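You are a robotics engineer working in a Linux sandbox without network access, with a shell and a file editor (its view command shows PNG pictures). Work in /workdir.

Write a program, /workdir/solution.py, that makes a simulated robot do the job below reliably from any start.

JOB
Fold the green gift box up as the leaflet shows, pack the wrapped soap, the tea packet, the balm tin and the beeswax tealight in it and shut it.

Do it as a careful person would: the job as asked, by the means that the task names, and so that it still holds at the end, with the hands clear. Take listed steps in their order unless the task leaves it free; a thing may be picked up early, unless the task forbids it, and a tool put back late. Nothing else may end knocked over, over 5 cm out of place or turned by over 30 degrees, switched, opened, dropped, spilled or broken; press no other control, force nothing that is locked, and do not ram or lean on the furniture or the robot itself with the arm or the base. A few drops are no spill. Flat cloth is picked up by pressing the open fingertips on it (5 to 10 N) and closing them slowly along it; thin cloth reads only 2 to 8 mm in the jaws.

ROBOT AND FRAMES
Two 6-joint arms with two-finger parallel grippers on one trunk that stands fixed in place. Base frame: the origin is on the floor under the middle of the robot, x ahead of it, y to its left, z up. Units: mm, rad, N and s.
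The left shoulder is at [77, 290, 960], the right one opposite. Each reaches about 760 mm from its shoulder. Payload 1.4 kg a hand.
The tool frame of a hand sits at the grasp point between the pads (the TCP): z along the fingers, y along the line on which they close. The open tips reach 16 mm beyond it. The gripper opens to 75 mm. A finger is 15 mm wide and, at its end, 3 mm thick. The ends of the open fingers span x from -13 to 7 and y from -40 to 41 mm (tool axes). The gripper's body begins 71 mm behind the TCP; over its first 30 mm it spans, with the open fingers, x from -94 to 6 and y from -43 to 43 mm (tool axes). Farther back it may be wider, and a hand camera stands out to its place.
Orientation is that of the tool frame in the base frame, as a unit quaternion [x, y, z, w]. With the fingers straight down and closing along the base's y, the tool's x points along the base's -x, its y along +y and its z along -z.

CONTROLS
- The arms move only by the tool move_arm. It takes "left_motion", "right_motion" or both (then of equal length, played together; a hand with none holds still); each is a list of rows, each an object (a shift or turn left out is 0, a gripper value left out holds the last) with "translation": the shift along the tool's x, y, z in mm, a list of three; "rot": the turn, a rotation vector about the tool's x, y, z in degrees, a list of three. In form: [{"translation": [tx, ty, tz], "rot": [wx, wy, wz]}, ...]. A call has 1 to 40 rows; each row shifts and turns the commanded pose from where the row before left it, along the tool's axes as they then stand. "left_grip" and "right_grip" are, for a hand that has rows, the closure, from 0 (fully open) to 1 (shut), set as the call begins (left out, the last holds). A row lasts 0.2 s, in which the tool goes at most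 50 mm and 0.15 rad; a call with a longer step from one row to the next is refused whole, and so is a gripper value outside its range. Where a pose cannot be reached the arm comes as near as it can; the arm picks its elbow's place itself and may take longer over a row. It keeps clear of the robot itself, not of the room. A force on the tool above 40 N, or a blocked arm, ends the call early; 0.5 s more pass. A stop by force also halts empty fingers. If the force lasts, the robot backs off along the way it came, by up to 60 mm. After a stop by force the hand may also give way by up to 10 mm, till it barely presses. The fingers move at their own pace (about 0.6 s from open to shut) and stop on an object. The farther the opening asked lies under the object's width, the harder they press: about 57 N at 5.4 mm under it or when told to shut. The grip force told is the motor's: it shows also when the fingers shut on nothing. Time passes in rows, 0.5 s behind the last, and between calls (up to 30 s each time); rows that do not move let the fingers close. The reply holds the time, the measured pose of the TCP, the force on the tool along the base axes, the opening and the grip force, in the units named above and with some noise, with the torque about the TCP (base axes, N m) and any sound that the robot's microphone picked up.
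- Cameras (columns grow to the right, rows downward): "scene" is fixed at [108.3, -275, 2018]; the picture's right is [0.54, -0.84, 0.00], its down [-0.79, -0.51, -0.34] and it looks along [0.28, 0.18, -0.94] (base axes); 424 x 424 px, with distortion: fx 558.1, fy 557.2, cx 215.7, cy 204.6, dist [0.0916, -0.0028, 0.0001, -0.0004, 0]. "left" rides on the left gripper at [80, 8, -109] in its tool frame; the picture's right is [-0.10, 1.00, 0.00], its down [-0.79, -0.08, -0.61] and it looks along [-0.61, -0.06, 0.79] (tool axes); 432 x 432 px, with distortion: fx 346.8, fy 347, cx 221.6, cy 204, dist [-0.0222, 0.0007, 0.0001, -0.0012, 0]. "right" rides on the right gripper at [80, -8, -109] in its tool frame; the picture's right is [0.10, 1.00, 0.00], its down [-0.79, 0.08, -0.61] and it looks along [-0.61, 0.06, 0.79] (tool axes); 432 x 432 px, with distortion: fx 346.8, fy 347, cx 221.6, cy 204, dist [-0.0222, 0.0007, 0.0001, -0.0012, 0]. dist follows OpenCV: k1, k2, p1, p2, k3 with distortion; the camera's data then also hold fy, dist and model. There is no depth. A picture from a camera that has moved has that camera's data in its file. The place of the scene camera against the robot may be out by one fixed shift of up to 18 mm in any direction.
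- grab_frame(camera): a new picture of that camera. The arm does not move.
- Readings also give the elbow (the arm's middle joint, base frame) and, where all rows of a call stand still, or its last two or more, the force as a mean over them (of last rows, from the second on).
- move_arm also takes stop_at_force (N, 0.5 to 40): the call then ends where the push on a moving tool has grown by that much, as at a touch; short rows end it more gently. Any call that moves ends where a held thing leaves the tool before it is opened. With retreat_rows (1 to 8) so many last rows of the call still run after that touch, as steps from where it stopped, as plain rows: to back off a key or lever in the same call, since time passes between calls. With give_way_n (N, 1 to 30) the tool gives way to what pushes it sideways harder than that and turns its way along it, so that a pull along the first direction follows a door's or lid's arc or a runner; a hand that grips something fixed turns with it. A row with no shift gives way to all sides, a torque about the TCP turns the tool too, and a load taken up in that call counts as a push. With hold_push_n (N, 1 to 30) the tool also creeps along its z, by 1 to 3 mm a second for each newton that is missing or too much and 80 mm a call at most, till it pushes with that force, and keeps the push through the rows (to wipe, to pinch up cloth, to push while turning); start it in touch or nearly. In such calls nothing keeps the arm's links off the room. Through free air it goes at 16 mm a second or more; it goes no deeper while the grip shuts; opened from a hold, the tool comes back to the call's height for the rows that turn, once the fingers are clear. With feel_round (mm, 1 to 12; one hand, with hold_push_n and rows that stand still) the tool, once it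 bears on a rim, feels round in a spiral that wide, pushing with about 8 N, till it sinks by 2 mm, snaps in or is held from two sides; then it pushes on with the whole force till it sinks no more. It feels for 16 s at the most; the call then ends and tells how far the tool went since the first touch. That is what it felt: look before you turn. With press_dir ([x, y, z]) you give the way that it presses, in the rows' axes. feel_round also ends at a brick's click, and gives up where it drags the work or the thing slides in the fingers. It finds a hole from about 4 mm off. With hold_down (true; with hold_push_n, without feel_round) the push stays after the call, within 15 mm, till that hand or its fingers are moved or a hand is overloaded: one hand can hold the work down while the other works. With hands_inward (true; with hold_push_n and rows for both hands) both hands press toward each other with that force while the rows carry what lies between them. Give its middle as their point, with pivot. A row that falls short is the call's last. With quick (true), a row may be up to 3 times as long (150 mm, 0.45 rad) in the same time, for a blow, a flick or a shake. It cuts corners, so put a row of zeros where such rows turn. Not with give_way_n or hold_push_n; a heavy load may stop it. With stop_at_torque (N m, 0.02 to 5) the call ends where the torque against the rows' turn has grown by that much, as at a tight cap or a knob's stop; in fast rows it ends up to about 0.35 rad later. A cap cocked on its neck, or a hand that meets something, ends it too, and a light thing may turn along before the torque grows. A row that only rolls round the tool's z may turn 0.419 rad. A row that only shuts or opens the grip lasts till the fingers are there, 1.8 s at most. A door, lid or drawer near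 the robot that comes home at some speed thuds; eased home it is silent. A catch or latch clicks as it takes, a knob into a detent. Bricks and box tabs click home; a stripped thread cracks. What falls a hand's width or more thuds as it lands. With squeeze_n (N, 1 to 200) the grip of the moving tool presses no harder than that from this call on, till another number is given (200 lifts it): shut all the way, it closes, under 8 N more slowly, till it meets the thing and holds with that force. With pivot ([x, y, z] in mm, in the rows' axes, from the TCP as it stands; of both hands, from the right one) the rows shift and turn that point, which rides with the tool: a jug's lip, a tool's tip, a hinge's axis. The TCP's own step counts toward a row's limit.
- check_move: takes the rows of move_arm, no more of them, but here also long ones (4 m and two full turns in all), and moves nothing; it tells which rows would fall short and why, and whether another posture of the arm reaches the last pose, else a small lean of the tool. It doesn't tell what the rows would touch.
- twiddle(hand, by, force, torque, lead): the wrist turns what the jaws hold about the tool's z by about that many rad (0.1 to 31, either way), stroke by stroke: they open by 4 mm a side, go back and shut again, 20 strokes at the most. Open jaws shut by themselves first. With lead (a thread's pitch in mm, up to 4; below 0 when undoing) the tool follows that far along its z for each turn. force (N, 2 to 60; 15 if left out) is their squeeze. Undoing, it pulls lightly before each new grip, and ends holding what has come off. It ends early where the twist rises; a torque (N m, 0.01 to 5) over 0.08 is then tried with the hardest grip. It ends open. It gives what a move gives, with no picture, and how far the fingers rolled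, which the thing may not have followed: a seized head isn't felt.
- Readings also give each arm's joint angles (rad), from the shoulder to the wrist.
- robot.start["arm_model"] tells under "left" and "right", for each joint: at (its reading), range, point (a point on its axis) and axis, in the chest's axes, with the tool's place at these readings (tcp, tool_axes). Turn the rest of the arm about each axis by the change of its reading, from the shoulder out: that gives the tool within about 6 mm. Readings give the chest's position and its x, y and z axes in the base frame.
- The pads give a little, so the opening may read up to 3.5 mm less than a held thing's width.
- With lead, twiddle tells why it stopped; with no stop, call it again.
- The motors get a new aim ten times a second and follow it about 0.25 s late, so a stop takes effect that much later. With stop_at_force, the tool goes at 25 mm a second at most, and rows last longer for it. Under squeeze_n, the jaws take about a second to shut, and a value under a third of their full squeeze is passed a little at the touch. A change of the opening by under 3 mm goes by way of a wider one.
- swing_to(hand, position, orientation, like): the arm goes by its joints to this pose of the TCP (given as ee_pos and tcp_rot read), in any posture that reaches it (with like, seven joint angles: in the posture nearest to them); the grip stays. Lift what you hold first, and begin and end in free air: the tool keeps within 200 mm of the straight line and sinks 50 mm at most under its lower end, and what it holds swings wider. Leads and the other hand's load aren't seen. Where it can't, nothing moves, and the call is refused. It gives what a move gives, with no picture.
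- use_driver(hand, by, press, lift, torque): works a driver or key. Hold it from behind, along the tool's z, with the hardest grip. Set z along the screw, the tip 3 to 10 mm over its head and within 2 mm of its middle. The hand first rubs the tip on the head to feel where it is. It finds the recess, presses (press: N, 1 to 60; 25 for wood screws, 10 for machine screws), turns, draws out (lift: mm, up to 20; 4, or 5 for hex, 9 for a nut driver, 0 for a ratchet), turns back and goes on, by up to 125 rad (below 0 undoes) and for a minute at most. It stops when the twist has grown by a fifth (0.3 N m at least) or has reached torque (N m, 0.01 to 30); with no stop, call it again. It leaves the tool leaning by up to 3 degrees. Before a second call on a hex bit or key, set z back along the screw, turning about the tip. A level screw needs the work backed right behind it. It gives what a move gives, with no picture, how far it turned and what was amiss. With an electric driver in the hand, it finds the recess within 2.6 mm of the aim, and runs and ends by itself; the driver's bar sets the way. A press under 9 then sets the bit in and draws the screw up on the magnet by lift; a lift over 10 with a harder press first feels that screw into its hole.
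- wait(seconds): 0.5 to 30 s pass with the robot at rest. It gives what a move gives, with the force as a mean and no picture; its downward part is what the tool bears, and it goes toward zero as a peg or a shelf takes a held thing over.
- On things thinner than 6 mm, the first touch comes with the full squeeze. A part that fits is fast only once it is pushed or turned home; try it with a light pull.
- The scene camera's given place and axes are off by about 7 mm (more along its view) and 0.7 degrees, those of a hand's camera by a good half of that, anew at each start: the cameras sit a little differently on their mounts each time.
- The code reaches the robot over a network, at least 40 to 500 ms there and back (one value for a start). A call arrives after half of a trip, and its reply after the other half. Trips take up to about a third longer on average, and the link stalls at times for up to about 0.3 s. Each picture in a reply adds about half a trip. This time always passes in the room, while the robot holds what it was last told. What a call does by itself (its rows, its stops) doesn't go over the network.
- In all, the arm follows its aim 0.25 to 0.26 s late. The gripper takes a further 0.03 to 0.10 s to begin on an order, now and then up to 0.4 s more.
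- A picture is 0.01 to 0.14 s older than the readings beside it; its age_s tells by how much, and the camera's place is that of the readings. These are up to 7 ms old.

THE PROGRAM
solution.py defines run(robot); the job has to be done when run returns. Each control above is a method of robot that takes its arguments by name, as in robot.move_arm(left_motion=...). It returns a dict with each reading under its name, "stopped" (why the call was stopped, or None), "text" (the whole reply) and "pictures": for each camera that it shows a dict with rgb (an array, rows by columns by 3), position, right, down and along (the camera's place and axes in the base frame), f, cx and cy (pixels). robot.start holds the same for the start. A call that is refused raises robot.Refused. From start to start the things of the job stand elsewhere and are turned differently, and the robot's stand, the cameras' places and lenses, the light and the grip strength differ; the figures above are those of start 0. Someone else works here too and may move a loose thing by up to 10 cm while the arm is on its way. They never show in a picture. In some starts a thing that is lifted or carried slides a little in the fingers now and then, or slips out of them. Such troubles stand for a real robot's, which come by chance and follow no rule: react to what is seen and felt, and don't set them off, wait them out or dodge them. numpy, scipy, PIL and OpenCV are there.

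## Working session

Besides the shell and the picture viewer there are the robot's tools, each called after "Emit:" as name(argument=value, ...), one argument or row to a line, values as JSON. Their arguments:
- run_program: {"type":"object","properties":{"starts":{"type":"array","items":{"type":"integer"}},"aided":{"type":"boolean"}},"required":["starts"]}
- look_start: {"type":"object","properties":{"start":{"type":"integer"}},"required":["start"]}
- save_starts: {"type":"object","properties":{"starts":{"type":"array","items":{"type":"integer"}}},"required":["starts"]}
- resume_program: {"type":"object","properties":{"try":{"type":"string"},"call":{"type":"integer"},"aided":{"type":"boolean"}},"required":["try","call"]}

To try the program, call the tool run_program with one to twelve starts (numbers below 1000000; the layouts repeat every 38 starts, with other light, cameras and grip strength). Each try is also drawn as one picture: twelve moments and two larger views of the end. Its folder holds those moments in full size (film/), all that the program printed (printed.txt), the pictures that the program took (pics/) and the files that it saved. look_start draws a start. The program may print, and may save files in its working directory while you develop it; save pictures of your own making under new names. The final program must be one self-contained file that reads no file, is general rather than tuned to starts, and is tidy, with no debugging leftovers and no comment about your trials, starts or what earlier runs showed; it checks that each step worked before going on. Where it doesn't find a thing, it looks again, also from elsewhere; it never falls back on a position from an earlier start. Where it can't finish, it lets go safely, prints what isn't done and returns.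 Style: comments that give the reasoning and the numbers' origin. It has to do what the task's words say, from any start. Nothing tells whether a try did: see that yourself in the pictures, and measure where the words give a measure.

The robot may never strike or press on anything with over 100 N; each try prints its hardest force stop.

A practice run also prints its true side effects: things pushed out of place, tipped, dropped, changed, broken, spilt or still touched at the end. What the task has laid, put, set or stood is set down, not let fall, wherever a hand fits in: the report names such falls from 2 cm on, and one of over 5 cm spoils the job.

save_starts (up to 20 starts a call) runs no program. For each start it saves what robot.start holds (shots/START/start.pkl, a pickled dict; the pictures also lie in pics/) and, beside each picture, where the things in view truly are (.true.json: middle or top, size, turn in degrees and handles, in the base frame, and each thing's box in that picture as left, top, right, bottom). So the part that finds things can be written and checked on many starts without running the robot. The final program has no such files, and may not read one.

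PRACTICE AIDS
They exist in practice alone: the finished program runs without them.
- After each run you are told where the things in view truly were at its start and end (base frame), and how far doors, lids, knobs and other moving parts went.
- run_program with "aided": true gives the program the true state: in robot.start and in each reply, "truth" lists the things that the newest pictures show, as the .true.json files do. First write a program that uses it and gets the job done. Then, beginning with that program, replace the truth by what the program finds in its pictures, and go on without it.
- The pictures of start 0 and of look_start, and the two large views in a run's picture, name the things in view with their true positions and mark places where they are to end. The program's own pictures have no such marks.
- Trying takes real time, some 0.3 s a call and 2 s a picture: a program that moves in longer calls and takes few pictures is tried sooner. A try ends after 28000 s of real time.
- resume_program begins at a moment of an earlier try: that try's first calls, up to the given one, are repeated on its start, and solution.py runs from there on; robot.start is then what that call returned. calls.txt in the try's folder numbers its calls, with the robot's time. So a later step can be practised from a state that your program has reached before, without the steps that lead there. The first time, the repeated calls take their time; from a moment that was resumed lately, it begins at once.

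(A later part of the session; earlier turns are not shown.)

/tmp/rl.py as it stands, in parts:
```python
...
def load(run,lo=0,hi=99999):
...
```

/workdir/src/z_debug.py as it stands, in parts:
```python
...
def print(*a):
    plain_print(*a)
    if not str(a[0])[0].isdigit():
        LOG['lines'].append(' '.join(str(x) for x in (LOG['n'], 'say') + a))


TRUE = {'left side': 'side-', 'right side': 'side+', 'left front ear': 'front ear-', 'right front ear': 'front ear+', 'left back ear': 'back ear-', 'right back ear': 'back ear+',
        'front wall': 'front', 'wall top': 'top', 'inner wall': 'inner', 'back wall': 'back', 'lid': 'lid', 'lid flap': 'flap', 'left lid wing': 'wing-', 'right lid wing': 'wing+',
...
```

```bash
cd /workdir; for f in runs/0[4-6]*/lines.txt; do awk -v f=$f '/  upright/{if(u)print f,u,"->",n,d; u=$0;n=0;d=""} /  down [0-9]+ N/{n++;d=$3" N "$8" "$9" "$10" "$11" "$12" "$13" "$14" "$15} END{if(u)print f,u,"->",n,d}' $f; done | sed 's/front ear/fe/g;s/runs.//;s/.lines.txt//;s/upright | //;s/side//g;s/front/f/g' | cut -c1-150 | awk '{k=$1; c[k]++; if(c[k]<=3)print}' | head -70
```

```text
059_start1 449   f 91 top 70 inner 12 fe+ 105 fe- 101 + 85 - 86 -> 4 3 N f 88 top 98 inner 47 fe+
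059_start1 479   f 90 top 70 inner 107 fe+ 90 fe- 90 + 90 - 90 -> 2 3 N f 90 top 70 inner 107 fe+
059_start1 508   f 90 top 70 inner 106 fe+ 90 fe- 90 + 90 - 90 -> 2 3 N f 90 top 70 inner 105 fe+
059_start11 584   f 90 top 72 inner 13 fe+ 95 fe- 95 + 86 - 86 -> 4 3 N f 89 top 98 inner 39 fe+
059_start16 445   f 91 top 72 inner 9 fe+ 101 fe- 97 + 86 - 86 -> 5 3 N f 90 top 98 inner 46 fe+
059_start16 476   f 90 top 85 inner 94 fe+ 90 fe- 90 + 90 - 90 -> 2 3 N f 89 top 87 inner 93 fe+
059_start16 505   f 90 top 88 inner 91 fe+ 90 fe- 90 + 90 - 90 -> 3 3 N f 89 top 90 inner 90 fe+
059_start2 575   f 90 top 10 inner 84 fe+ 91 fe- 90 + 82 - 86 -> 6 3 N f 90 top 17 inner 120 fe+
059_start2 607   f 90 top 23 inner 84 fe+ 92 fe- 90 + 83 - 87 -> 5 3 N f 89 top 29 inner 111 fe+
059_start2 639   f 90 top 25 inner 83 fe+ 92 fe- 90 + 82 - 88 -> 5 3 N f 89 top 32 inner 108 fe+
059_start3 509   f 90 top 3 inner 90 fe+ 90 fe- 90 + 84 - 87 -> 0 
059_start3 545   f 90 top 3 inner 89 fe+ 90 fe- 90 + 83 - 87 -> 1 3 N f 89 top 5 inner 114 fe+
059_start3 569   f 90 top 3 inner 89 fe+ 90 fe- 90 + 83 - 86 -> 5 3 N f 90 top 11 inner 126 fe+
059_start30 537   f 90 top 6 inner 83 fe+ 90 fe- 90 + 85 - 78 -> 7 6 N f 90 top 18 inner 119 fe+
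059_start30 571   f 90 top 24 inner 87 fe+ 91 fe- 90 + 87 - 87 -> 3 3 N f 89 top 30 inner 112 fe+
059_start30 598   f 90 top 28 inner 87 fe+ 91 fe- 90 + 87 - 87 -> 3 3 N f 88 top 33 inner 110 fe+
059_start4 420   f 90 top 7 inner 87 fe+ 90 fe- 90 + 86 - 88 -> 3 3 N f 90 top 14 inner 126 fe+
059_start4 448   f 90 top 26 inner 87 fe+ 90 fe- 90 + 88 - 89 -> 3 3 N f 87 top 32 inner 111 fe+
059_start4 477   f 90 top 29 inner 87 fe+ 90 fe- 90 + 89 - 89 -> 3 3 N f 86 top 34 inner 108 fe+
059_start5 346   f 91 top 10 inner 83 fe+ 91 fe- 92 + 82 - 79 -> 6 8 N f 90 top 22 inner 115 fe+
059_start5 378   f 90 top 24 inner 83 fe+ 92 fe- 90 + 83 - 86 -> 4 3 N f 90 top 31 inner 107 fe+
059_start5 407   f 90 top 23 inner 84 fe+ 92 fe- 91 + 83 - 85 -> 5 3 N f 89 top 30 inner 110 fe+
059_start7 506   f 84 top 76 inner 7 fe+ 100 fe- 96 + 83 - 85 -> 0 
059_start7 529   f 91 top 83 inner 8 fe+ 94 fe- 95 + 89 - 89 -> 7 6 N f 90 top 99 inner 46 fe+
059_start7 563   f 89 top 78 inner 90 fe+ 90 fe- 90 + 90 - 91 -> 3 3 N f 88 top 87 inner 59 fe+
062_start1 378   f 91 top 71 inner 2 fe+ 103 fe- 106 + 84 - 84 -> 10 18 N f 91 top 99 inner 42 fe+
062_start3 453   f 92 top 70 inner 0 fe+ 107 fe- 104 + 81 - 84 -> 14 20 N f 73 top 91 inner 17 fe+
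062_start3 504   f 92 top 71 inner 6 fe+ 110 fe- 105 + 82 - 84 -> 9 16 N f 90 top 99 inner 46 fe+
062_start5 419   f 91 top 70 inner 0 fe+ 103 fe- 109 + 84 - 81 -> 7 16 N f 91 top 86 inner 27 fe+
062_start8 371   f 90 top 69 inner 0 fe+ 106 fe- 104 + 81 - 83 -> 7 13 N f 91 top 99 inner 45 fe+
063_start10 367   f 90 top 61 inner -0 fe+ 111 fe- 111 + 73 - 74 -> 0 
063_start10 387   f 92 top 61 inner 0 fe+ 110 fe- 110 + 77 - 77 -> 0 
063_start10 405   f 94 top 63 inner 0 fe+ 113 fe- 112 + 78 - 79 -> 0 
063_start11 372   f 90 top 64 inner -0 fe+ 108 fe- 107 + 77 - 78 -> 0 
063_start11 391   f 92 top 65 inner 0 fe+ 111 fe- 110 + 79 - 80 -> 0 
063_start11 412   f 93 top 65 inner 0 fe+ 113 fe- 112 + 79 - 80 -> 12 18 N 54 | f 92 top 81 inner 6
063_start12 277   f 89 top 64 inner -0 fe+ 108 fe- 109 + 76 - 74 -> 0 
063_start12 296   f 88 top 68 inner 0 fe+ 105 fe- 107 + 80 - 77 -> 0 
063_start12 315   f 89 top 67 inner 0 fe+ 107 fe- 108 + 78 - 77 -> 0 
063_start13 395   f 79 top 66 inner 1 fe+ 97 fe- 98 + 76 - 70 -> 0 
063_start13 414   f 85 top 65 inner 1 fe+ 103 fe- 104 + 79 - 75 -> 0 
063_start13 433   f 85 top 66 inner 1 fe+ 102 fe- 104 + 79 - 75 -> 0 
063_start15 338   f 91 top 62 inner -0 fe+ 109 fe- 109 + 76 - 77 -> 0 
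063_start15 359   f 93 top 65 inner 0 fe+ 110 fe- 110 + 80 - 80 -> 0 
063_start15 379   f 93 top 65 inner -0 fe+ 110 fe- 109 + 80 - 81 -> 0 
063_start2 362   f 92 top 61 inner -0 fe+ 111 fe- 112 + 76 - 75 -> 0 
063_start2 381   f 92 top 63 inner 0 fe+ 110 fe- 111 + 78 - 78 -> 0 
063_start2 401   f 90 top 63 inner 0 fe+ 107 fe- 108 + 79 - 77 -> 0 
063_start4 301   f 90 top 61 inner -0 fe+ 109 fe- 109 + 75 - 74 -> 0 
063_start4 321   f 92 top 63 inner 0 fe+ 110 fe- 109 + 78 - 79 -> 0 
063_start4 340   f 93 top 63 inner -0 fe+ 110 fe- 110 + 79 - 80 -> 0 
063_start6 342   f 93 top 64 inner 1 fe+ 113 fe- 111 + 78 - 80 -> 12 18 N 48 | f 91 top 87 inner 8
063_start6 373   f 92 top 67 inner 2 fe+ 111 fe- 107 + 80 - 82 -> 12 18 N 39 | f 91 top 91 inner 22
063_start6 402   f 92 top 66 inner 9 fe+ 110 fe- 106 + 80 - 83 -> 12 18 N 37 | f 90 top 93 inner 26
063_start7 366   f 91 top 63 inner 1 fe+ 110 fe- 108 + 77 - 78 -> 0 
063_start7 387   f 92 top 66 inner 1 fe+ 110 fe- 106 + 80 - 82 -> 5 3 N 12 | f 90 top 98 inner 41
063_start9 310   f 8 top 87 inner 1 fe+ 66 fe- 72 + 76 - 79 -> 2 3 N 16 | f 7 top 87 inner 1
063_start9 349   f 5 top 72 inner -0 fe+ 66 fe- 72 + 76 - 79 -> 2 3 N 18 | f 5 top 72 inner -0
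063_start9 471   f 94 top 65 inner -0 fe+ 115 fe- 112 + 78 - 79 -> 0 
```

```bash
cd /workdir; for s in 6 7 12; do echo "== $s"; grep -A28 -m1 'plan Shut lid [0-9]' runs/063_start$s/lines.txt | grep -vE 'confirm|state' | cut -c1-190 | sed 's/front ear/fe/g' | tail -14; done; for s in 0 14; do echo == $s; tail -14 runs/063_start$s/lines.txt | cut -c1-170; done
```

```text
== 6
909 pack tea packet -4
909 carry tea packet -4 right 0 [ 395.2 -244. ] -> [ 358.4 -126.9] -16
911   traced tea packet 0.38 [ 395.2 -244.   733. ] -13 None None | ([379.0, -126.0, 742.0], -16.0)
914   gift tea packet 2 [] None None | ([379.0, -126.0, 742.0], -16.0)
917   gift tea packet 2 ['0.16+-0.06'] None None | ([379.0, -126.0, 742.0], -16.0)
933   gift tea packet 10 ['0.34+0.00', '0.33+-0.00', '0.19+0.02'] None None | ([379.0, -126.0, 742.0], -16.0)
951   gift tea packet 10 ['0.34+-0.00', '0.38+-0.00', '0.39+0.05'] None None | ([379.0, -126.0, 742.0], -16.0)
951 say Trouble: the tea packet was not found
954 box 0.95 [ 386. -162.] -16  | off [-10.   4.] 0 top=92 inner=87 flap=84 wing-=92
970   gift tea packet 10 ['0.34+-0.00', '0.32+-0.00', '0.21+0.03'] None None | ([379.0, -126.0, 742.0], -16.0)
988   gift tea packet 10 ['0.34+-0.00', '0.37+-0.00', '0.38+-0.00'] None None | ([379.0, -126.0, 742.0], -16.0)
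988 say Trouble: the tea packet was not found
991 box 0.93 [ 386. -162.] -16  | off [-10.   4.] 0 top=92 inner=87 flap=84 wing-=92
1007   gift tea packet 10 ['0.34+-0.00', '0.32+-0.00', '0.21+0.02'] None None | ([379.0, -126.0, 742.0], -16.0)
== 7
801 box 0.87 [ 406. -166.] -1 back 87 lid 92 flap 72 | off [9. 0.] 0 flap=84 back ear-=90 wing+=94
801 pack tea packet -4
801 carry tea packet -4 right 0 [ 378.2 -221.4] -> [ 370.4 -138.1] -1
803   traced tea packet 0.00 [ 378.2 -221.4  733. ] -1 None None | ([370.0, -139.0, 742.0], -1.0)
806   gift tea packet 2 [] None None | ([370.0, -139.0, 742.0], -1.0)
809   gift tea packet 2 ['0.16+-0.02'] None None | ([370.0, -139.0, 742.0], -1.0)
824   gift tea packet 10 ['0.37+-0.03', '0.32+-0.00', '0.33+0.00'] None None | ([370.0, -139.0, 742.0], -1.0)
840   gift tea packet 10 ['0.26+-0.01', '0.32+-0.00', '0.42+-0.00'] None None | ([370.0, -139.0, 742.0], -1.0)
840 say Trouble: the tea packet was not found
843 box 0.88 [ 405. -166.] -1  | off [ 8. -0.] -0 flap=84 back ear-=90 wing+=94
858   gift tea packet 10 ['0.38+-0.01', '0.33+-0.00', '0.32+0.00'] None None | ([370.0, -139.0, 742.0], -1.0)
874   gift tea packet 10 ['0.42+0.00', '0.26+-0.00', '0.32+0.00'] None None | ([370.0, -139.0, 742.0], -1.0)
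874 say Trouble: the tea packet was not found
877 box 0.88 [ 405. -167.] -1  | off [ 8. -1.] -0 flap=84 back ear-=90 wing+=94
== 12
754 box 0.68 [ 375. -215.] 0 back 87 lid 92 flap 43 | off [13. -3.] 0 lid=95 flap=84 back ear-=89 wing-=92
754 pack soap -21
754 carry soap -7 right 0 [ 364.1 -279.7] -> [ 486. -397.] 60
756   traced soap 0.45 [ 364.1 -279.7  733. ] -2 None None | ([317.0, -237.0, 742.0], 179.0)
759   gift soap 2 [] None None | ([320.0, -236.0, 742.0], -180.0)
762   gift soap 2 [] None None | ([320.0, -236.0, 742.0], -180.0)
778   gift soap 10 [] None None | ([320.0, -236.0, 742.0], -180.0)
795   gift soap 10 [] None None | ([320.0, -236.0, 742.0], -180.0)
795 say Trouble: the soap was not found
798 box 0.72 [ 379. -212.] 1  | off [13. -2.] -1 flap=84 back ear-=89 wing-=92
814   gift soap 10 [] None None | ([320.0, -236.0, 742.0], -180.0)
831   gift soap 10 [] None None | ([320.0, -236.0, 742.0], -180.0)
831 say Trouble: the soap was not found
834 box 0.76 [ 379. -212.] 1  | off [13. -2.] -1 flap=84 back ear-=89 wing-=92
== 0
298 box 0.90 [396. -94.] -3  | off [-2. -5.] -0 back ear+=-1
298 plan FoldEar back ear+ -12 ('right', (1, 0, 10), ((0, 220, 3.0), 119))
298 best place [ 395. -100.] 0 -1 value 51 of 152 32
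298 shift (-40.0, None, None, None) to 0 0
298 say Trouble: there is no way to shift the box
301 box 0.88 [396. -94.] -3  | off [-2. -5.] -0 
301   state 299 cpu 38
301 plan FoldEar back ear+ -12 ('right', (1, 0, 10), ((0, 220, 3.0), 119))
301 best place [ 395. -100.] 0 -0 value 52 of 152 33
301 shift (-40.0, None, None, None) to 0 0
301 say Trouble: there is no way to shift the box
304 box 0.87 [396. -93.] -3  | off [-2. -4.] -0 
304   state 302 cpu 43
304 end side+ 79 side- 81 front ear+ 66 front ear- 73 back ear- -9 cpu 43
== 14
281   state 279 cpu 31
281 plan Overfold top -40 (None, None, None)
281 best place [ 400. -150.] 15 10 value 52 of 123 83
281 shift (-40.0, None, None, None) to 0 0
281 say Trouble: there is no way to shift the box
284 box 0.89 [ 408. -158.] 15  | off [-10.  -0.] 0 
284   state 282 cpu 39
284 plan Overfold top -40 (None, None, None)
284 best place [ 400. -150.] 15 10 value 52 of 122 70
284 shift (-40.0, None, None, None) to 0 0
284 say Trouble: there is no way to shift the box
287 box 0.88 [ 409. -157.] 16  | off [-9.  1.] 1 
287   state 285 cpu 47
287 end side+ 77 side- 81 front ear+ 74 front ear- 72 back ear+ 90 back ear- 88 cpu 47
```

```bash
cd /workdir; cat > /tmp/sides.py <<'E'
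import glob,pickle,re,numpy as np,sys
for d in sorted(glob.glob('/workdir/runs/063*'))+sorted(glob.glob('/workdir/runs/062*'))+sorted(glob.glob('/workdir/runs/059*')):
    try: L=pickle.load(open(d+'/log.pkl','rb'))
    except Exception as e: continue
    M=dict(L.get('moves',[]));hand=None
    for i,l in enumerate(L['lines']):
        m=re.match(r"\d+ plan Overfold (side.) \S+ \('(\w+)', (\(.*?\))",l)
        if m: hand=m[2];way=m[3]
        m=re.match(r'(\d+) +push (1[45]\d) (\[.*?\]) \| (side.) (\d+)',l)
        if m:
            n=int(m[1]);r=M.get(n)
            rest=next((f['truth'][m[4]]['now'] for f in L['fits'] if f['n']>n),None)
            f=np.array(r[hand+'_force']) if r else 0
            print(d[14:],m[4],hand[0],way,m[2],m[3],'got',m[5],'rest',rest,'F',f)
E
python3 /tmp/sides.py | head -60
```

```text
063_start0 side+ r (0, -1, 30, -10) 154 [9.4 3.6 3.3] got 137 rest 79.6 F [ 3.6 -1.8  5.8]
063_start0 side- l (-35, -1, 30, -20) 154 [-1.8 -3.1  4.7] got 145 rest 81.9 F [-6.5  3.4 12.3]
063_start10 side+ r (0, -1, 30, -3) 154 [11.6  4.7  2.5] got 137 rest 78.2 F [ 4.8 -1.1  5.3]
063_start10 side- r (35, -1, -15, -3) 154 [-3.8  0.4  3.7] got 145 rest 79.3 F [-2.1 -3.4 14.7]
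063_start11 side+ l (35, -1, 30, -20) 154 [2.7 0.6 6.2] got 144 rest 77.6 F [-7.5  5.7 12.3]
063_start11 side- r (0, -1, 15, -10) 154 [-3.8  0.   4.9] got 144 rest 79.9 F [ 6.  -1.9 12.8]
063_start12 side+ r (0, -1, 30, -3) 154 [11.2  2.3  2.2] got 137 rest 79.8 F [ 2.8 -1.5  6.3]
063_start12 side- l (35, 1, 30, -20) 154 [-9.6 -0.3  6.5] got 141 rest 76.6 F [-8.2  9.8 12.1]
063_start13 side+ r (-35, -1, 0, 6) 158 [10.3  6.8  3.1] got 138 rest 79.8 F [0.7 0.8 8.1]
063_start13 side- l (35, 1, 15, -20) 154 [-4.2 -2.4  4.4] got 144 rest 78.0 F [-9.6  6.4 14.8]
063_start14 side+ r (0, -1, 30, -10) 154 [5.8 1.8 7.6] got 141 rest 76.2 F [ 2.7 -3.9 12.5]
063_start14 side- l (35, 1, 30, -3) 154 [-7.5 -4.5  0.4] got 143 rest 80.6 F [-2.3  4.4 11.1]
063_start15 side+ r (-35, 1, 0, 6) 154 [9.2 3.  2. ] got 135 rest 78.0 F [4.6 0.8 5.3]
063_start15 side+ r (-35, -1, 30, -3) 158 [9.7 2.5 4.4] got 136 rest 80.3 F [-2.3 -2.6  6. ]
063_start15 side- l (-35, -1, 30, -20) 154 [-1.3 -2.9  4.1] got 146 rest 81.2 F [-4.6  1.9 13. ]
063_start2 side+ r (-35, 1, 15, 6) 154 [ 7.5 -0.1  4.1] got 138 rest 78.7 F [ 1.7 -2.2  8.4]
063_start2 side- l (35, -1, 30, -20) 154 [-5.9 -5.2  7.9] got 143 rest 77.3 F [-11.1   6.   14.4]
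063_start4 side+ r (0, -1, 15, -3) 154 [3.1 0.1 6.3] got 142 rest 79.0 F [ 1.3 -2.1 13.3]
063_start4 side- r (35, -1, -15, -3) 154 [-3.3  0.4  7.1] got 142 rest 74.6 F [-6.8 -4.6 12.4]
063_start4 side- r (35, -1, 0, -20) 158 [-6.4  0.7  5.1] got 146 rest 79.8 F [-10.2  -5.7  18.1]
063_start6 side+ r (-35, -1, 30, -3) 154 [9.8 2.1 2.3] got 136 rest 79.5 F [ 3.9 -2.4  4.8]
063_start6 side- l (-35, -1, 30, -20) 154 [-4.3 -2.2  1.5] got 145 rest 82.9 F [-11.3  11.9  10.7]
063_start7 side+ r (-35, -1, 30, -3) 154 [-8.3 -4.3 -2. ] got 15 rest 15.4 F [-2.8 -0.1 -2.2]
063_start7 side+ r (0, -1, 30, -3) 158 [12.3  1.7  2.9] got 137 rest 80.1 F [ 5.9 -3.3  6.9]
063_start7 side- l (-35, -1, 30, -20) 154 [-6.2 -2.1  4. ] got 148 rest 82.7 F [-4.2  5.1 13.9]
063_start9 side+ r (-35, -1, 30, 6) 154 [ 8.6 -1.6  4.3] got 137 rest 78.7 F [ 4.8 -2.5  7.2]
063_start9 side- l (35, -1, 30, -10) 154 [-12.6  -4.9  -1.4] got 143 rest 81.1 F [-6.9  1.1 15.4]
062_start1 side+ r (-35, -1, 30, -3) 154 [10.3  2.8  1.5] got 138 rest 80.2 F [ 5.6 -4.2  6. ]
062_start1 side+ r (-35, -1, 15, -10) 158 [ 2.4 -0.7  6.6] got 146 rest 84.3 F [ 3.6 -5.5 14.6]
062_start1 side- l (35, -1, 30, -20) 154 [-1.3  0.7  5. ] got 147 rest 81.1 F [-5.   6.7 12.8]
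062_start3 side+ r (-35, -1, 15, 6) 154 [ 8.5 -1.   3.4] got 140 rest 81.1 F [7.2 0.7 9.2]
062_start3 side+ r (-35, -1, 30, -3) 158 [11.9 -0.1  6. ] got 138 rest 81.2 F [9.5 5.  4. ]
062_start3 side- r (35, -1, 0, -3) 158 [-7.1 -0.5  7.5] got 145 rest 83.0 F [-6.9 -4.5 18.3]
062_start5 side+ r (0, -1, 15, -10) 158 [3.9 0.8 7.2] got 147 rest 84.8 F [ 2.1 -0.7 16.5]
062_start5 side- l (35, -1, 30, -20) 154 [-4.  -3.6  4.9] got 147 rest 80.2 F [-12.1   8.2  13.7]
062_start5 side- l (-35, -1, 30, -20) 158 [-1.6  2.1 -2.7] got 80 rest 71.9 F [-0.1  0.2 -3.5]
062_start8 side+ l (0, 1, -15, -10) 154 [3.7 0.2 1.4] got 145 rest 84.9 F [ 6.2  4.1 11.8]
062_start8 side- r (0, -1, -15, -10) 154 [-6.5  1.5  5.8] got 142 rest 74.5 F [-8.3 -4.  14.3]
062_start8 side- l (35, -1, 30, -20) 158 [ 0.6  0.8 -0.7] got 74 rest 70.7 F [-0.9  0.6 -3.3]
059_start0 side+ r (-35, -1, 30, -10) 154 [9.9 3.7 0.8] got 138 rest 80.6 F [ 5.7 -0.5  2.8]
059_start0 side+ r (-35, -1, 15, -10) 158 [3.8 3.4 2.4] got 148 rest 86.6 F [ 5.  -0.5 15.5]
059_start0 side- l (0, -1, 30, -20) 154 [-5.1 -2.8 -0. ] got 148 rest 86.4 F [-13.1   9.6  13.3]
059_start1 side+ r (-35, -1, 30, -10) 158 [-0.2  0.9 -0.2] got 157 rest 87.4 F [ 1.8 -4.9 14.6]
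059_start1 side- l (35, 1, 15, -20) 154 [ 4.4 -2.2  5.2] got 152 rest 87.7 F [ 0.5 -1.1  9.8]
059_start11 side+ l (-35, 1, 0, -10) 154 [ 4.6  0.8 -1.2] got 148 rest 84.1 F [-7.6  6.2 13.8]
059_start11 side+ l (-35, 1, 0, -20) 158 [-0.2 -0.7  0.1] got 154 rest 88.3 F [-2.3  3.8 14.9]
059_start11 side- r (35, 1, 15, -10) 154 [-4.9 -0.5  1.6] got 143 rest 82.0 F [ 1.5 -3.2 12. ]
059_start11 side- r (35, 1, 15, -20) 158 [-1.9 -1.   1.8] got 151 rest 87.1 F [ 1.1 -3.5 14.4]
059_start16 side+ r (0, -1, 30, -10) 158 [ 1.7 -1.7 -2.8] got 160 rest 88.8 F [ 2.3 -6.7 15. ]
059_start16 side- l (-35, -1, 30, -20) 154 [-0.8 -3.4 -3.5] got 159 rest 88.3 F [-5.8  1.7 12.1]
059_start3 side+ r (0, 1, 15, -10) 154 [6.3 1.  3. ] got 146 rest 86.0 F [ 2.4 -4.7 11.6]
059_start3 side- r (0, -1, -15, -3) 154 [-0.8  2.7  0. ] got 154 rest 89.9 F [-7.  -1.1  8.9]
059_start30 side+ r (35, -1, 0, -3) 154 [ 2.3 -0.7  2.6] got 147 rest 85.0 F [ 4.9 -2.8 13.7]
059_start30 side- l (-35, -1, 30, -20) 154 [-0.1  0.9 -3.1] got 159 rest 89.2 F [-6.5  5.7  8. ]
059_start30 side+ r (-35, 1, 15, -3) 158 [ 4.5 -0.2  4.4] got 147 rest 86.2 F [ 5.5 -1.4 14. ]
059_start4 side+ l (-35, 1, -30, -20) 158 [ 2.5  1.5 -1.3] got 159 rest 89.3 F [ 3.4  9.9 15.1]
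059_start4 side- l (35, -1, 30, -3) 154 [-6.6 -5.6  1.1] got 142 rest 81.9 F [-8.3 -0.9  8.9]
059_start4 side- l (0, -1, 30, -20) 158 [ 5.2  5.1 -0.6] got 161 rest 93.6 F [-4.8 13.8 16.2]
059_start5 side+ l (0, 1, -30, 6) 154 [7.8 0.1 2.3] got 138 rest 80.9 F [6.  3.4 6.9]
059_start5 side+ r (-35, 1, 15, -3) 158 [8.2 2.4 4. ] got 141 rest 82.6 F [5.  1.1 9.3]
```

```bash
cd /workdir; ls runs/059_start1 keep; grep -n -A75 '^class Overfold' keep/src_1230/i_fold.py | cut -c1-170 > /tmp/old.txt; grep -n -A75 '^class Overfold' src/i_fold.py | cut -c1-170 > /tmp/new.txt; grep -B12 -A3 'push 158' runs/059_start1/lines.txt | head -40 | cut -c1-150; grep -A12 'plan Overfold side-' runs/059_start16/lines.txt | head -24 | cut -c1-150
```

```text
keep:
dev_0530
src_1230
src_1430

runs/059_start1:
calls.txt
film.png
lines.txt
log.pkl
printed.txt
solution.py
102 box 0.87 [ 395. -239.] -30 side+ 19 | off [ 8. -2.] -0 top=10 inner=9
102   state 100 cpu 40
102 plan Overfold side+ -4 ('right', (-35, -1, 15, -10), ((-45, 50, 3.0), 183))
104   confirm 0.54 [-1.3  1.   0. ] -0.1 87
107 stopped stopped in row 3 (right hand): the force on the tool passed its limit at 40 N (the readings are from after the stop); th
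112 box 0.90 [ 394. -238.] -30 side+ 19 front ear+ -0 back ear+ 2 | off [ 8. -2.] -0 top=10 inner=9
112   state 110 cpu 43
112 plan Overfold side+ -6 ('right', (-35, -1, 30, -10), ((-45, 50, 3.0), 183))
114   confirm 0.69 [-1.4  2.   0. ] -0.0 97
118   push 65 [-0.8 -3.2 -6. ] | side+ 67
120   push 100 [ 0.9 -3.2 -5.7] | side+ 98
122   push 130 [-2.7  0.4 -0.8] | side+ 134
127   push 158 [-0.2  0.9 -0.2] | side+ 157
132 box 0.87 [ 393. -238.] -30 side+ 87 front ear+ -34 back ear+ -33 | off [ 8. -3.] -0 top=10
132   state 130 cpu 45
132 plan Lever side- -40 (None, None, None)
255 plan Overfold side- 7 ('left', (-35, -1, 30, -20), ((45, -50, 3.0), 42))
257   confirm 0.69 [ 2.5 -3.8  0. ] -0.1 98
262   push 65 [ 0.3 -2.4  2.9] | side- 62
264   push 100 [ 5.  -1.8  4.1] | side- 104
266   push 130 [-2.  -2.8 -2. ] | side- 129
272   push 154 [-0.8 -3.4 -3.5] | side- 159
277 box 0.85 [477. -97.] -15 side- 88 front ear- -34 back ear- -33 | off [ 1. -2.] -1 
277   state 275 cpu 98
277 plan FoldEar front ear+ 3 ('right', (1, 0, -30), ((0, 220, 3.0), 2))
279   confirm 0.68 [0.3 1.1 0. ] 0.2 135
286   pinched 2.5 | front ear+ -30
291   swung | front ear+ 149 side+ 89
297 box 0.87 [478. -97.] -15 side+ 87 front ear+ 77 | off [ 1. -2.] -1 
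```

```bash
cd /workdir; diff <(sed -n '/^class Overfold/,/^class FoldEar/p' runs/059_start1/solution.py) <(sed -n '/^class Overfold/,/^class FoldEar/p' solution.py) | cut -c1-190; diff <(sed -n '/^def settle_together/,/^# ---/p' runs/059_start1/solution.py) <(sed -n '/^def settle_together/,/^# ---/p' solution.py); diff <(sed -n '/    def correct/,/def joint_line/p' runs/059_start1/solution.py) <(sed -n '/    def correct/,/def joint_line/p' solution.py); grep -A9 'plan Overfold side+' runs/063_start10/lines.txt | cut -c1-150
```

```text
7c7
<         self.depth = min(11, self.length * sin(self.start) - 1)  # of the fingertips below the panel's edge
---
>         self.depth = min(11 if self.start < 45 else 17, self.length * sin(self.start) - 1)  # of the fingertips below the panel's edge
12c12
<             self.result = {'front': box.angles['front'], 'top': rest_angle(end), 'inner': 0}
---
>             self.result = {'front': box.angles['front'], 'top': rest_angle(end)}
22,23c22,24
<         self.work = Part(ways, [0.04 * abs(spot) + 0.1 * abs(lean) + 0.2 * abs(tilt + 5) for spot, _, lean, tilt in ways],
<                          [[self.pose(way, place) for place in places] for way in ways], 0, self.box.cloud(kin), shortlist=60)
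---
>         # Fingertips that lean in over a flat panel tend to ride up its edge.
>         costs = [0.04 * abs(spot) + 0.1 * abs(lean) + 0.2 * abs(tilt + 5) + 6 * (self.flat and tilt < -3) for spot, _, lean, tilt in ways]
>         self.work = Part(ways, costs, [[self.pose(way, place) for place in places] for way in ways], 0, self.box.cloud(kin), shortlist=60)
30c31
<         return (self.length - 11) * np.array([cos(angle - 2.5), sin(angle - 2.5)])
---
>         return (self.length - max(11, depth - (angle - 90) / 8)) * np.array([cos(angle - 2.5), sin(angle - 2.5)])
61a63,66
>         def along_panel(angle):
>             """While the panel is low, only a push toward its crease keeps the fingertips under it."""
>             return 4.5 * np.clip((85 - angle) / 45, 0, 1)
> 
63c68,69
<             force = radial(angle + 90) * lift * min(1, (angle - start) / 20) - radial(angle) * 4.5 * np.clip((85 - angle) / 45, 0, 1)
---
>             # The crease is a spring until it is back where it was bent to before.
>             force = radial(angle + 90) * lift * min(1, (angle - start) / (0.6 * start + 10)) - radial(angle) * along_panel(angle)
67c73
<         poses = [self.pose(way, self.tip(start, depth), -self.out * force) for force in (1.5, 3, 4.5, 4.5)]
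---
>         poses = [self.pose(way, self.tip(start, depth), -self.out * along_panel(start) * share) for share in (0.3, 0.7, 1, 1)]
73c79
<                 hand.settle(push(angle), *((1.5, 5) if angle == self.end else (4, 1)))
---
>                 hand.settle(push(angle), *((1.5, 3) if angle == self.end else (4, 1)))
76a83
>         rest = self.tip(angle - 70, depth)
78,79c85
<                    for back in range(5, 70, 10)]
<                   + [self.pose(way, self.tip(angle - 70, depth) + [8, height]) for height in (20, 45)])
---
>                    for back in range(5, 70, 10)] + [self.pose(way, rest + step) for step in ([10, 8], [18, 25], [24, 45])])
84c90
<         length, top = self.length, 55 if self.name == 'top' else 40
---
>         length, top = self.length, 62 if self.name == 'top' else 40
92c98,103
<         approach = ((10, 0), (7, 1), (4, 2), (1, 2), (1, 4), (1, squeeze), (1, squeeze))
---
>         def lifting(angle, share=1):
>             force = radial(angle + 90) * lift * min(1, angle / (top - 15)) - radial(angle) * (squeeze + 0.5 * (angle < 8))
>             return self.pose(way, self.tip(angle, 1.5) + felt, force * share)
> 
>         # The fingertip slides in along the table, so part of the push goes into friction at first.
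>         approach = ((8, 0.15), (5, 0.4), (2, 0.6), (1, 0.8), (1, 1), (1, 1), (1, 1))
94,103c105,118
<                   + [self.pose(way, [length + gap, -1.5], -EZ * 4 - radial(0) * force) for gap, force in approach])
<         felt = np.array([tip()[0] - length - 1, 0])  # where the edge truly is
<         hand.play([self.pose(way, self.tip(angle, 1.5) + felt, radial(angle + 90) * lift * min(1, angle / 12) - radial(angle) * squeeze)
<                    for angle in [*range(0, top + 1, 4), top]])
<         on_arc = abs(np.linalg.norm(tip() - felt) - length) < 6
<         dbg_at(hand.rig, 'edge %.1f lifted %s %s' % (felt[0], tip() - felt, on_arc), self.name)  #DBG
<         edge = self.tip(top, 1.5)
<         away = self.pose(way, edge + [22, 0])
<         hand.play([self.pose(way, edge + felt, radial(top + 90) * lift * f - radial(top) * squeeze * f * f) for f in (0.6, 0.3, 0)]
<                   + [self.pose(way, edge + [10, 0]), away] + away.line_to(self.pose(way, [length + 12, 3]), 10))
---
>                   + [self.pose(way, [length + gap, -1.5], -EZ * 3 - radial(0) * (squeeze + 0.5) * share) for gap, share in approach])
>         felt = np.array([np.clip(tip()[0] - length - 1, -5, 3), 0])  # where the edge truly is
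>         for angles in ((0, 3, 6, 10, 14, 18, 22, 22), [*range(26, top + 1, 4), top]):
>             hand.play([lifting(angle) for angle in angles])
>             angle = angles[-1]
>             # Without the edge to stop it, the push carries the fingertip 15 mm and more toward the crease.
>             held = np.linalg.norm(tip() - felt) > length - 8
>             dbg_at(hand.rig, 'edge %.1f lifted %s %s' % (felt[0], tip() - felt, held), 'front', 'top', 'inner', self.name)  #DBG
>             if not held:
>                 break
>         edge = self.tip(angle, 1.5)
>         away = self.pose(way, edge + [22, 3])
>         hand.play([lifting(angle, share) for share in (0.6, 0.3, 0)]
>                   + [self.pose(way, edge + [10, 3]), away] + away.line_to(self.pose(way, [length + 12, 3]), 10))
105c120
<         return on_arc
---
>         return held
7c7,10
<             if twisted or np.linalg.norm(hand.where(TIP) - goal.p - goal.axes @ TIP) > tolerance:
---
>             miss = hand.where(TIP) - goal.p - goal.axes @ TIP
>             # Friction alone shows as up to about 8 N; beyond that the hand rests on something.
>             resting = miss[2] > 0 and hand.arm.force[2] + sum(force[2] for _, force in goal.pushes) > 9
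>             if not resting and (twisted or np.linalg.norm(miss) > tolerance):
109 plan Overfold side+ 3 ('right', (0, -1, 30, -3), ((-45, 0, 3.0), 123))
111   confirm 0.69 [0.  1.7 0. ] 0.2 118
116   push 65 [-1.4  2.  -2.1] | side+ 68
118   push 100 [-3.8  1.9 -2. ] | side+ 104
119   push 130 [-1.8  1.4 -2.2] | side+ 135
123   push 154 [11.6  4.7  2.5] | side+ 137
128 box 0.84 [ 369. -193.] -25 side+ 78 front ear+ -2 back ear+ -3 | off [-11.   1.] 0 
128   state 126 cpu 15
128 plan Lever side- 2 ('right', (0, 1, -25), None)
130   confirm 0.87 [1.4 2.9 0. ] -0.0 119
```

```bash
cd /workdir; python3 /tmp/steps.py 063 9; sed -n '/plan Overfold top/,/^47[0-9]/p' runs/063_start9/lines.txt | grep -vE 'state|drawn|opened|squeezed' | cut -c1-170 | sed 's/front ear/fe/g' | head -70
```

```text
43/120s Lv side+ -18L ->415 -150 -15 4 shift [.82 423 -155 -10 ] 
56/154s Lv side+ -0R [.90 420 -153 -11 side+ 20] 
74/192s Ov side+ 2R [.90 419 -153 -11 side+ 79 fe+ -2 be+ -2] 
95/235s Lv side- -6R [.83 417 -153 -11 side- 26] 
114/271s Ov side- 3L [.80 418 -154 -11 side- 80 fe- -6 be- -7] 
137/313s front ear+ 12R [.81 418 -153 -11 side+ 77 fe+ 66] 
156/351s front ear- 13R [.93 416 -153 -11 side- 80 fe- 71] 
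180/398s back ear+ -40R ->445 -150 30 4 shift [.92 454 -146 30 ] 
190/431s back ear+ -5R [.91 459 -147 31 side+ 79 be+ 92] 
214/478s back ear- 7R [.92 459 -149 30 side- 81 be- 94] 
237/524s Ov top 10R [.90 459 -148 30 front 0 top 90] 
266/574s Ov front -7R [.76 450 -138 28 front 48 top 81 inner 59] 
298/626s RollIn front 12R [.73 449 -137 28 front 91 top 92 inner 92] 
338/705s RollIn front 11R [.76 449 -137 28 front 31 top 90 inner 99 fe- 60] 
377/783s Ov front 3R [.91 449 -136 29 front 4 top 28 inner -0] 
395/817s front ear- 14R [.91 449 -137 29 side- 78 fe- 77] 
414/852s Ov top 7R [.90 449 -136 29 front 5 top 93] 
436/889s Ov front -8R [.79 447 -132 29 front 51 top 78 inner -7] 
460/929s RollIn front 8R [.87 445 -130 29 front 53 top 95] 
480/969s RollIn front 6R [.87 445 -129 29 front 53 top 96] 
512/1025s RollIn front 1R [.87 442 -124 29 front 53 top 93] 
533/1066s RollIn front -1R [.85 442 -120 30 front 53 top 94]
237 plan Overfold top 10 ('right', (0, -1, 30, -3), ((0, 140, 3.0), 35))
239   confirm 0.86 [0.6 0.4 0. ] 0.3 94
246   edge -2.9 lifted [51.5 13.7] True | front 5 top 4 inner 4 top 4
247   edge -2.9 lifted [38.7 43.5] True | front 11 top 18 inner 14 top 18
253   push 65 [  0.4 -13.6   1.9] | top 17
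255   push 100 [3.  3.8 4.8] | top 90
257   push 130 [-2.7  4.5 -2.5] | top 128
261   push 155 [-2.9  0.7 -3.5] | top 152
266 box 0.90 [ 459. -148.] 30 front 0 top 90 | off [10.  1.] 0 top=87 inner=2
266 plan Overfold front -7 ('right', (0, -1, 15, -10), ((0, 20, 3.0), 221))
268   confirm 0.91 [0.4 1.5 0. ] 0.3 113
274   edge -3.2 lifted [41.7 10.6] True | front 12 top 96 inner 2 front 12
275   edge -3.2 lifted [35.1 18.3] False | front 21 top 95 inner 2 front 21
281   edge -5.0 lifted [37.  12.9] False | front 22 top 88 inner 2 front 22
287   edge -5.0 lifted [37.3  9.4] False | front 19 top 88 inner 2 front 19
291 say Trouble: the fingers slip off the edge of the front
298 box 0.76 [ 450. -138.] 28 front 48 top 81 inner 59 | off [10.  1.] 0 front=8 top=87 inner=1
298 plan RollIn front 12 ('right', (-1, 15), ((0, 110, 3.0), 54))
300   confirm 0.81 [-1.7 -0.5  0. ] 0.3 121
310   upright | front 8 top 87 inner 1 fe+ 66 fe- 72 side+ 76 side- 79
312   down 3 N aim 34 tip 31 | front 7 top 87 inner 1 fe+ 66 fe- 72
313   down 3 N aim 13 tip 16 | front 7 top 87 inner 1 fe+ 66 fe- 72
338 box 0.73 [ 449. -137.] 28 front 91 top 92 inner 92 | off [9. 1.] 0 front=5 top=87 inner=1
338 plan RollIn front 11 ('right', (-1, 25), ((0, 110, 3.0), 54))
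340   confirm 0.70 [ 0.7 -1.1  0. ] 0.6 114
349   upright | front 5 top 72 inner -0 fe+ 66 fe- 72 side+ 76 side- 79
351   down 3 N aim 38 tip 38 | front 5 top 72 inner -0 fe+ 66 fe- 70
352   down 3 N aim 15 tip 18 | front 5 top 72 inner -0 fe+ 66 fe- 61
377 box 0.76 [ 449. -137.] 28 front 31 top 90 inner 99 fe- 60 | off [9. 1.] 0 front=5 top=72 inner=-0
377 plan Overfold front 3 ('right', (0, -1, 15, -20), ((0, 20, 3.0), 172))
379   confirm 0.67 [-0.1 -0.9  0. ] 0.2 103
386   push 65 [-12.1  34.7  -4.8] | front 4
390   push 94 [1.1 1.5 0.3] | front 4
395 box 0.91 [ 449. -136.] 29 front 4 top 28 inner -0 | off [9. 1.] -0 
395 plan FoldEar fe- 14 ('right', (-1, 0, -45), ((0, 170, 3.0), 49))
397   confirm 0.90 [-0.2 -1.3  0. ] -0.1 119
408   swung | fe- 135 side- 83
414 box 0.91 [ 449. -137.] 29 side- 78 fe- 77 | off [9. 0.] -0 
414 plan Overfold top 7 ('right', (0, -1, 30, -10), ((0, 95, 3.0), 54))
416   confirm 0.85 [1.5 2.1 0. ] 0.4 97
423   push 65 [-12.4  23.8  -9.3] | top 75
425   push 100 [-3.4 11.9 -2.6] | top 103
427   push 130 [-3.4  5.5 -4.4] | top 132
431   push 159 [-3.2 -1.4 -3. ] | top 157
436 box 0.90 [ 449. -136.] 29 front 5 top 93 | off [9. 1.] -0 top=90 inner=2
436 plan Overfold front -8 ('right', (0, -1, 0, -3), ((0, 20, 3.0), 281))
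438   confirm 0.89 [-1.1  0.4  0. ] 0.1 89
445   edge -2.6 lifted [43.6 12.6] True | front 22 top 97 inner 2 front 22
446   edge -2.6 lifted [34.8 25.7] True | front 39 top 93 inner 1 front 39
451   push 65 [-2.1  0.4 -6.2] | front 59
455   push 98 [-1.3  2.3 -2. ] | front 94
460 box 0.79 [ 447. -132.] 29 front 51 top 78 inner -7 | off [10.  1.] 1 top=72 inner=-0 fe+=77
460 plan RollIn front 8 ('right', (-1, 15), ((0, 110, 3.0), 54))
462   confirm 0.91 [-1.4  0.6  0. ] 0.2 141
471   upright | front 94 top 65 inner -0 fe+ 115 fe- 112 side+ 78 side- 79
```

```bash
cd /workdir; for s in 6 7 12 13; do python3 /tmp/steps.py 063 $s 0 910; done
```

```text
42/108s Lv side+ -40R ->447 -200 -30 3 carry tea shift [.80 457 -212 -20 ] shift [.79 455 -201 -27 ] 
88/219s Lv side+ 2R [.87 452 -193 -28 side+ 11] 
108/264s Ov side+ -3R [.87 452 -192 -28 side+ 79 fe+ -2 be+ -2] 
130/313s Lv side- 2R [.80 448 -192 -28 side- 20] 
148/355s Ov side- 7L [.89 448 -194 -28 side- 83 fe- -9 be- -9] 
169/399s front ear+ 12R [.82 448 -193 -28 side+ 80 fe+ 74] 
192/447s front ear- 11R [.93 445 -194 -28 side- 82 fe- 73] 
216/501s back ear+ -40R ->387 -100 0 0 shift [.90 388 -79 2 ] 
227/538s back ear+ -40R ->387 -100 0 0 shift [.81 388 -103 -0 ] 
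237/575s back ear+ 1R [.77 401 -101 3 side+ 79 be+ 91] 
261/636s back ear- 6R [.94 400 -101 3 side- 83 be- 92] 
285/689s Ov top 9R [.86 401 -97 3 front 1 top 88 inner -1] 
312/743s Ov front 3R [.82 400 -95 3 front 51 top 72 fe+ 77 fe- 78] 
332/788s RollIn front 11R [.79 402 -92 4 front 52 top 92] 
363/844s RollIn front 5R [.87 403 -88 5 front 53 top 94] 
394/900s RollIn front 5R [.85 403 -82 5 front 53 top 92] 
425/956s RollIn front -0R [.85 406 -81 7 ] 
452/1011s Lv wing+ 4L [.79 400 -84 8 wing+ 21] 
472/1057s Ov wing+ -10L ->447 -100 15 9 shift [.87 446 -97 15 ] 
486/1094s Ov wing+ 9L [.88 446 -97 15 wing+ 96] 
507/1146s Lv wing- -40R ->387 -200 -30 5 shift [.88 387 -199 -31 ] 
523/1188s Lv wing- 4R [.92 384 -199 -30 wing- 25] 
541/1226s Ov wing- 6L [.86 385 -200 -30 wing- 92] 
562/1267s Lv flap 1L [.87 385 -198 -30 flap 20] 
582/1305s Ov flap 9L [.86 385 -199 -30 flap 61] 
600/1339s StandBack back -15L ->417 -250 0 -7 shift [.86 417 -248 0 ] 
613/1371s StandBack back -7L [.77 412 -284 -13 back 26 lid 1] 
632/1416s StandBack back -12L 
632/1416s StandBack back -12L 
632/1416s StandBack back -12L [.82 412 -284 -13 back 45 lid 8 wing+ 99] 
645 pack tea packet -28 carry tea 
668 pack tea packet 7 carry tea 
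690 pack soap -37 carry soap 
710 pack soap -9 carry soap 
728 pack soap 4 carry soap 
752 pack balm tin -37 carry balm 
775 pack balm tin -2 carry balm 
790 pack balm tin -6 carry balm STOP [.81 412 -285 -13 wing+ 95] 
800 pack balm tin -2 carry balm 
822 pack tealight -39 carry tealight 
844 pack tealight -0 carry tealight 
867/1904s Shut lid -40R ->387 -150 -15 12 shift [.80 390 -148 -15 ] 
880/1932s Shut lid 12L [.91 385 -163 -16 back 87 lid 92 flap 77] [.94 386 -163 -16 back 87 lid 92 flap 68] 
909 pack tea packet -4 carry tea

42/118s Lv side+ -40R ->463 -200 -30 2 carry tea shift [.79 475 -208 -20 ] shift [.79 470 -199 -27 ] 
81/217s Lv side+ 2R [.87 464 -194 -28 side+ 56 be+ -8] 
100/255s Ov side+ -2R [.89 463 -193 -28 side+ 12 fe+ -1 be+ 1] 
122/301s Ov side+ -4R [.88 462 -192 -28 side+ 81 fe+ -2 be+ -2] 
143/347s Lv side- -0R [.80 461 -193 -28 side- 21] 
162/389s Ov side- 6L [.88 460 -194 -28 side- 82 fe- -16 be- -15] 
179/425s front ear+ 11R [.80 460 -193 -28 side+ 79 fe+ 67] 
197/466s front ear- 8R [.89 457 -193 -29 side- 81 fe- 73] 
221/516s back ear+ -40R ->433 -150 15 4 carry balm shift [.82 431 -141 5 ] shift [.83 433 -152 13 ] 
260/610s back ear+ 4R [.91 444 -150 16 side+ 80 be+ 91] 
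283/664s back ear- 6R [.82 441 -152 16 side- 83 be- 95] 
304/712s Ov top 9R [.85 442 -151 16 front 1 top 91 inner -5] 
330/765s Ov front 2R [.81 440 -146 16 front 48 top 70 inner 0 fe+ 72] 
355/812s RollIn front 12R [.80 439 -141 16 front 51 top 93 inner -7] 
376/858s RollIn front 8R [.84 438 -138 16 ] 
403/916s Lv wing+ 2L [.80 440 -141 17 wing+ 24] 
423/955s Ov wing+ -7L [.90 440 -141 17 wing+ 95] 
444/1002s Lv wing- -40R ->403 -250 -30 6 shift [.84 404 -247 -30 ] 
457/1036s Lv wing- 6R [.85 401 -246 -30 wing- 26] 
477/1077s Ov wing- 7L [.83 401 -246 -30 wing- 98] 
496/1122s Lv flap -9L [.85 403 -240 -30 flap 15] 
514/1159s Ov flap 9L [.86 403 -241 -30 flap 68] 
532/1197s StandBack back -22L ->403 -250 0 -12 shift [.90 406 -248 -0 ] 
547/1230s StandBack back -12L 
547/1230s StandBack back -12L [.74 405 -249 -1 back 44 lid 5] 
566 pack tea packet -12 carry tea 
588 pack tea packet 3 carry tea 
611 pack soap -38 carry soap 
632 pack soap 1 carry soap 
657 pack balm tin -27 carry balm 
680 pack balm tin 7 carry balm 
685 pack balm tin 6 carry balm 
709 pack tealight -40 carry tealight 
730 pack tealight 4 carry tealight 
754/1660s Shut lid -40R ->403 -150 0 12 shift [.78 405 -149 -1 ] 
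767/1690s Shut lid 12L [.89 404 -166 -1 back 87 lid 92 flap 72] [.87 405 -165 -1 back 87 lid 92 flap 65] [.87 406 -166 -1 back 87 lid 92 flap 72] 
801 pack tea packet -4 carry tea [.88 405 -166 -1 ] [.88 405 -167 -1 ]

41/108s Lv side+ -28R ->371 -150 -30 2 shift [.82 383 -161 -27 ] 
51/144s Lv side+ 2R [.94 380 -159 -28 side+ 26] 
69/182s Ov side+ 3R [.94 379 -158 -28 side+ 79 fe+ -1 be+ -2] 
91/235s Lv side- 5R [.80 377 -157 -28 side- 24] 
110/276s Ov side- -0L [.76 376 -158 -28 side- 76 fe- -3 be- -1] 
126/311s front ear+ 12R [.93 376 -157 -28 side+ 80 fe+ 67] 
147/359s front ear- -1R [.91 374 -156 -28 side- 74 fe- 73] 
169/412s back ear+ -1R [.92 382 -162 -26 side+ 80 be+ 92] 
188/460s back ear- 6L [.93 386 -159 -26 side- 77 be- 95] 
213/519s Ov top -1R [.88 386 -158 -26 front 1 top 88] 
241/576s Ov front 8R [.88 389 -155 -25 front 49 top 75 inner -5 fe+ 71] 
265/626s RollIn front 12R [.82 390 -150 -25 front 50 top 93] 
286/667s RollIn front 6R [.78 388 -142 -26 front 50 top 92] 
305/705s RollIn front 3R [.78 388 -137 -27 front 50 top 94] 
324/744s RollIn front 0R [.77 387 -134 -28 front 52 top 93] 
355/801s RollIn front -4R [.82 388 -130 -29 ] 
386/870s Lv wing+ -40R ->311 -150 -30 0 shift [.80 307 -148 -30 ] 
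401/911s Lv wing+ 1R [.80 306 -152 -30 wing+ 22] 
420/952s Ov wing+ 2R [.83 307 -153 -30 wing+ 92] 
441/1005s Lv wing- 3R [.89 305 -152 -30 wing- 27] 
462/1047s Ov wing- 7L [.86 306 -153 -30 wing- 93] 
481/1087s Lv flap 3L [.87 307 -150 -30 flap 25] 
501/1126s Ov flap 11L [.82 307 -149 -30 flap 65] 
521/1166s StandBack back -28L ->401 -250 0 -7 shift [.87 404 -250 -0 ] 
535/1200s StandBack back -7L [.73 404 -255 -2 back 44 lid 8] 
555 pack tea packet -37 carry tea 
577 pack tea packet 12 carry tea 
603 pack soap -2 carry soap 
629 pack balm tin -32 carry balm 
646 pack balm tin 7 carry balm 
671 pack tealight 1 carry tealight 
676 pack tealight 0 carry tealight 
705/1560s Shut lid -40R ->371 -200 0 12 shift [.82 375 -199 0 ] 
720/1596s Shut lid 11L [.85 375 -215 0 back 87 lid 92 flap 72] [.74 374 -215 0 back 87 lid 92 flap 43] [.68 375 -215 0 back 87 lid 92 flap 43] 
754 pack soap -21 carry soap [.72 379 -212 1 ] [.76 379 -212 1 ] [.77 380 -212 1 ] [.78 379 -212 1 ]

41/102s Lv side+ -7R [.86 350 -174 8 side+ 14] 
62/146s Ov side+ -4R [.87 350 -174 8 side+ 14 fe+ 1 be+ 1] 
66/159s Ov side+ -4R [.89 349 -174 8 side+ 80 fe+ -2 be+ -1] 
89/212s Lv side- -21R ->430 0 -15 7 carry soap carry tea carry tealight carry balm carry balm shift [.89 441 14 -16 ] 
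191/407s Lv side- 7R [.90 437 15 -16 side- 2] 
211/441s Lv side- 5R [.83 436 15 -16 side- 21] 
232/477s Ov side- 4L [.90 436 14 -16 side- 78 fe- -8 be- -9] 
250/510s front ear+ 12R [.78 436 16 -16 side+ 78 fe+ 72] 
272/552s front ear- 3L [.78 434 15 -16 side- 73 fe- 66] 
293/593s back ear+ -40R ->370 -150 0 3 shift [.89 361 -147 -0 ] 
304/627s back ear+ 3R [.89 367 -146 1 side+ 80 be+ 92] 
324/670s back ear- 9R [.84 367 -148 1 side- 78 be- 86] 
342/709s Ov top 11R [.88 368 -146 2 front 1 top 85] 
367/754s Ov front 0R [.85 367 -145 2 front 39 top 71] 
385/791s RollIn front 12R [.84 369 -137 1 front 45 top 85] 
404/826s RollIn front 9R [.85 370 -131 2 front 45 top 85] 
423/859s RollIn front 7R [.83 369 -125 1 front 46 top 85] 
442/892s RollIn front 3R [.86 370 -121 1 front 46 top 85] 
460/924s RollIn front 2R [.85 369 -116 1 front 47 top 87] 
481/961s RollIn front 2R [.87 371 -110 1 front 47 top 84]
```

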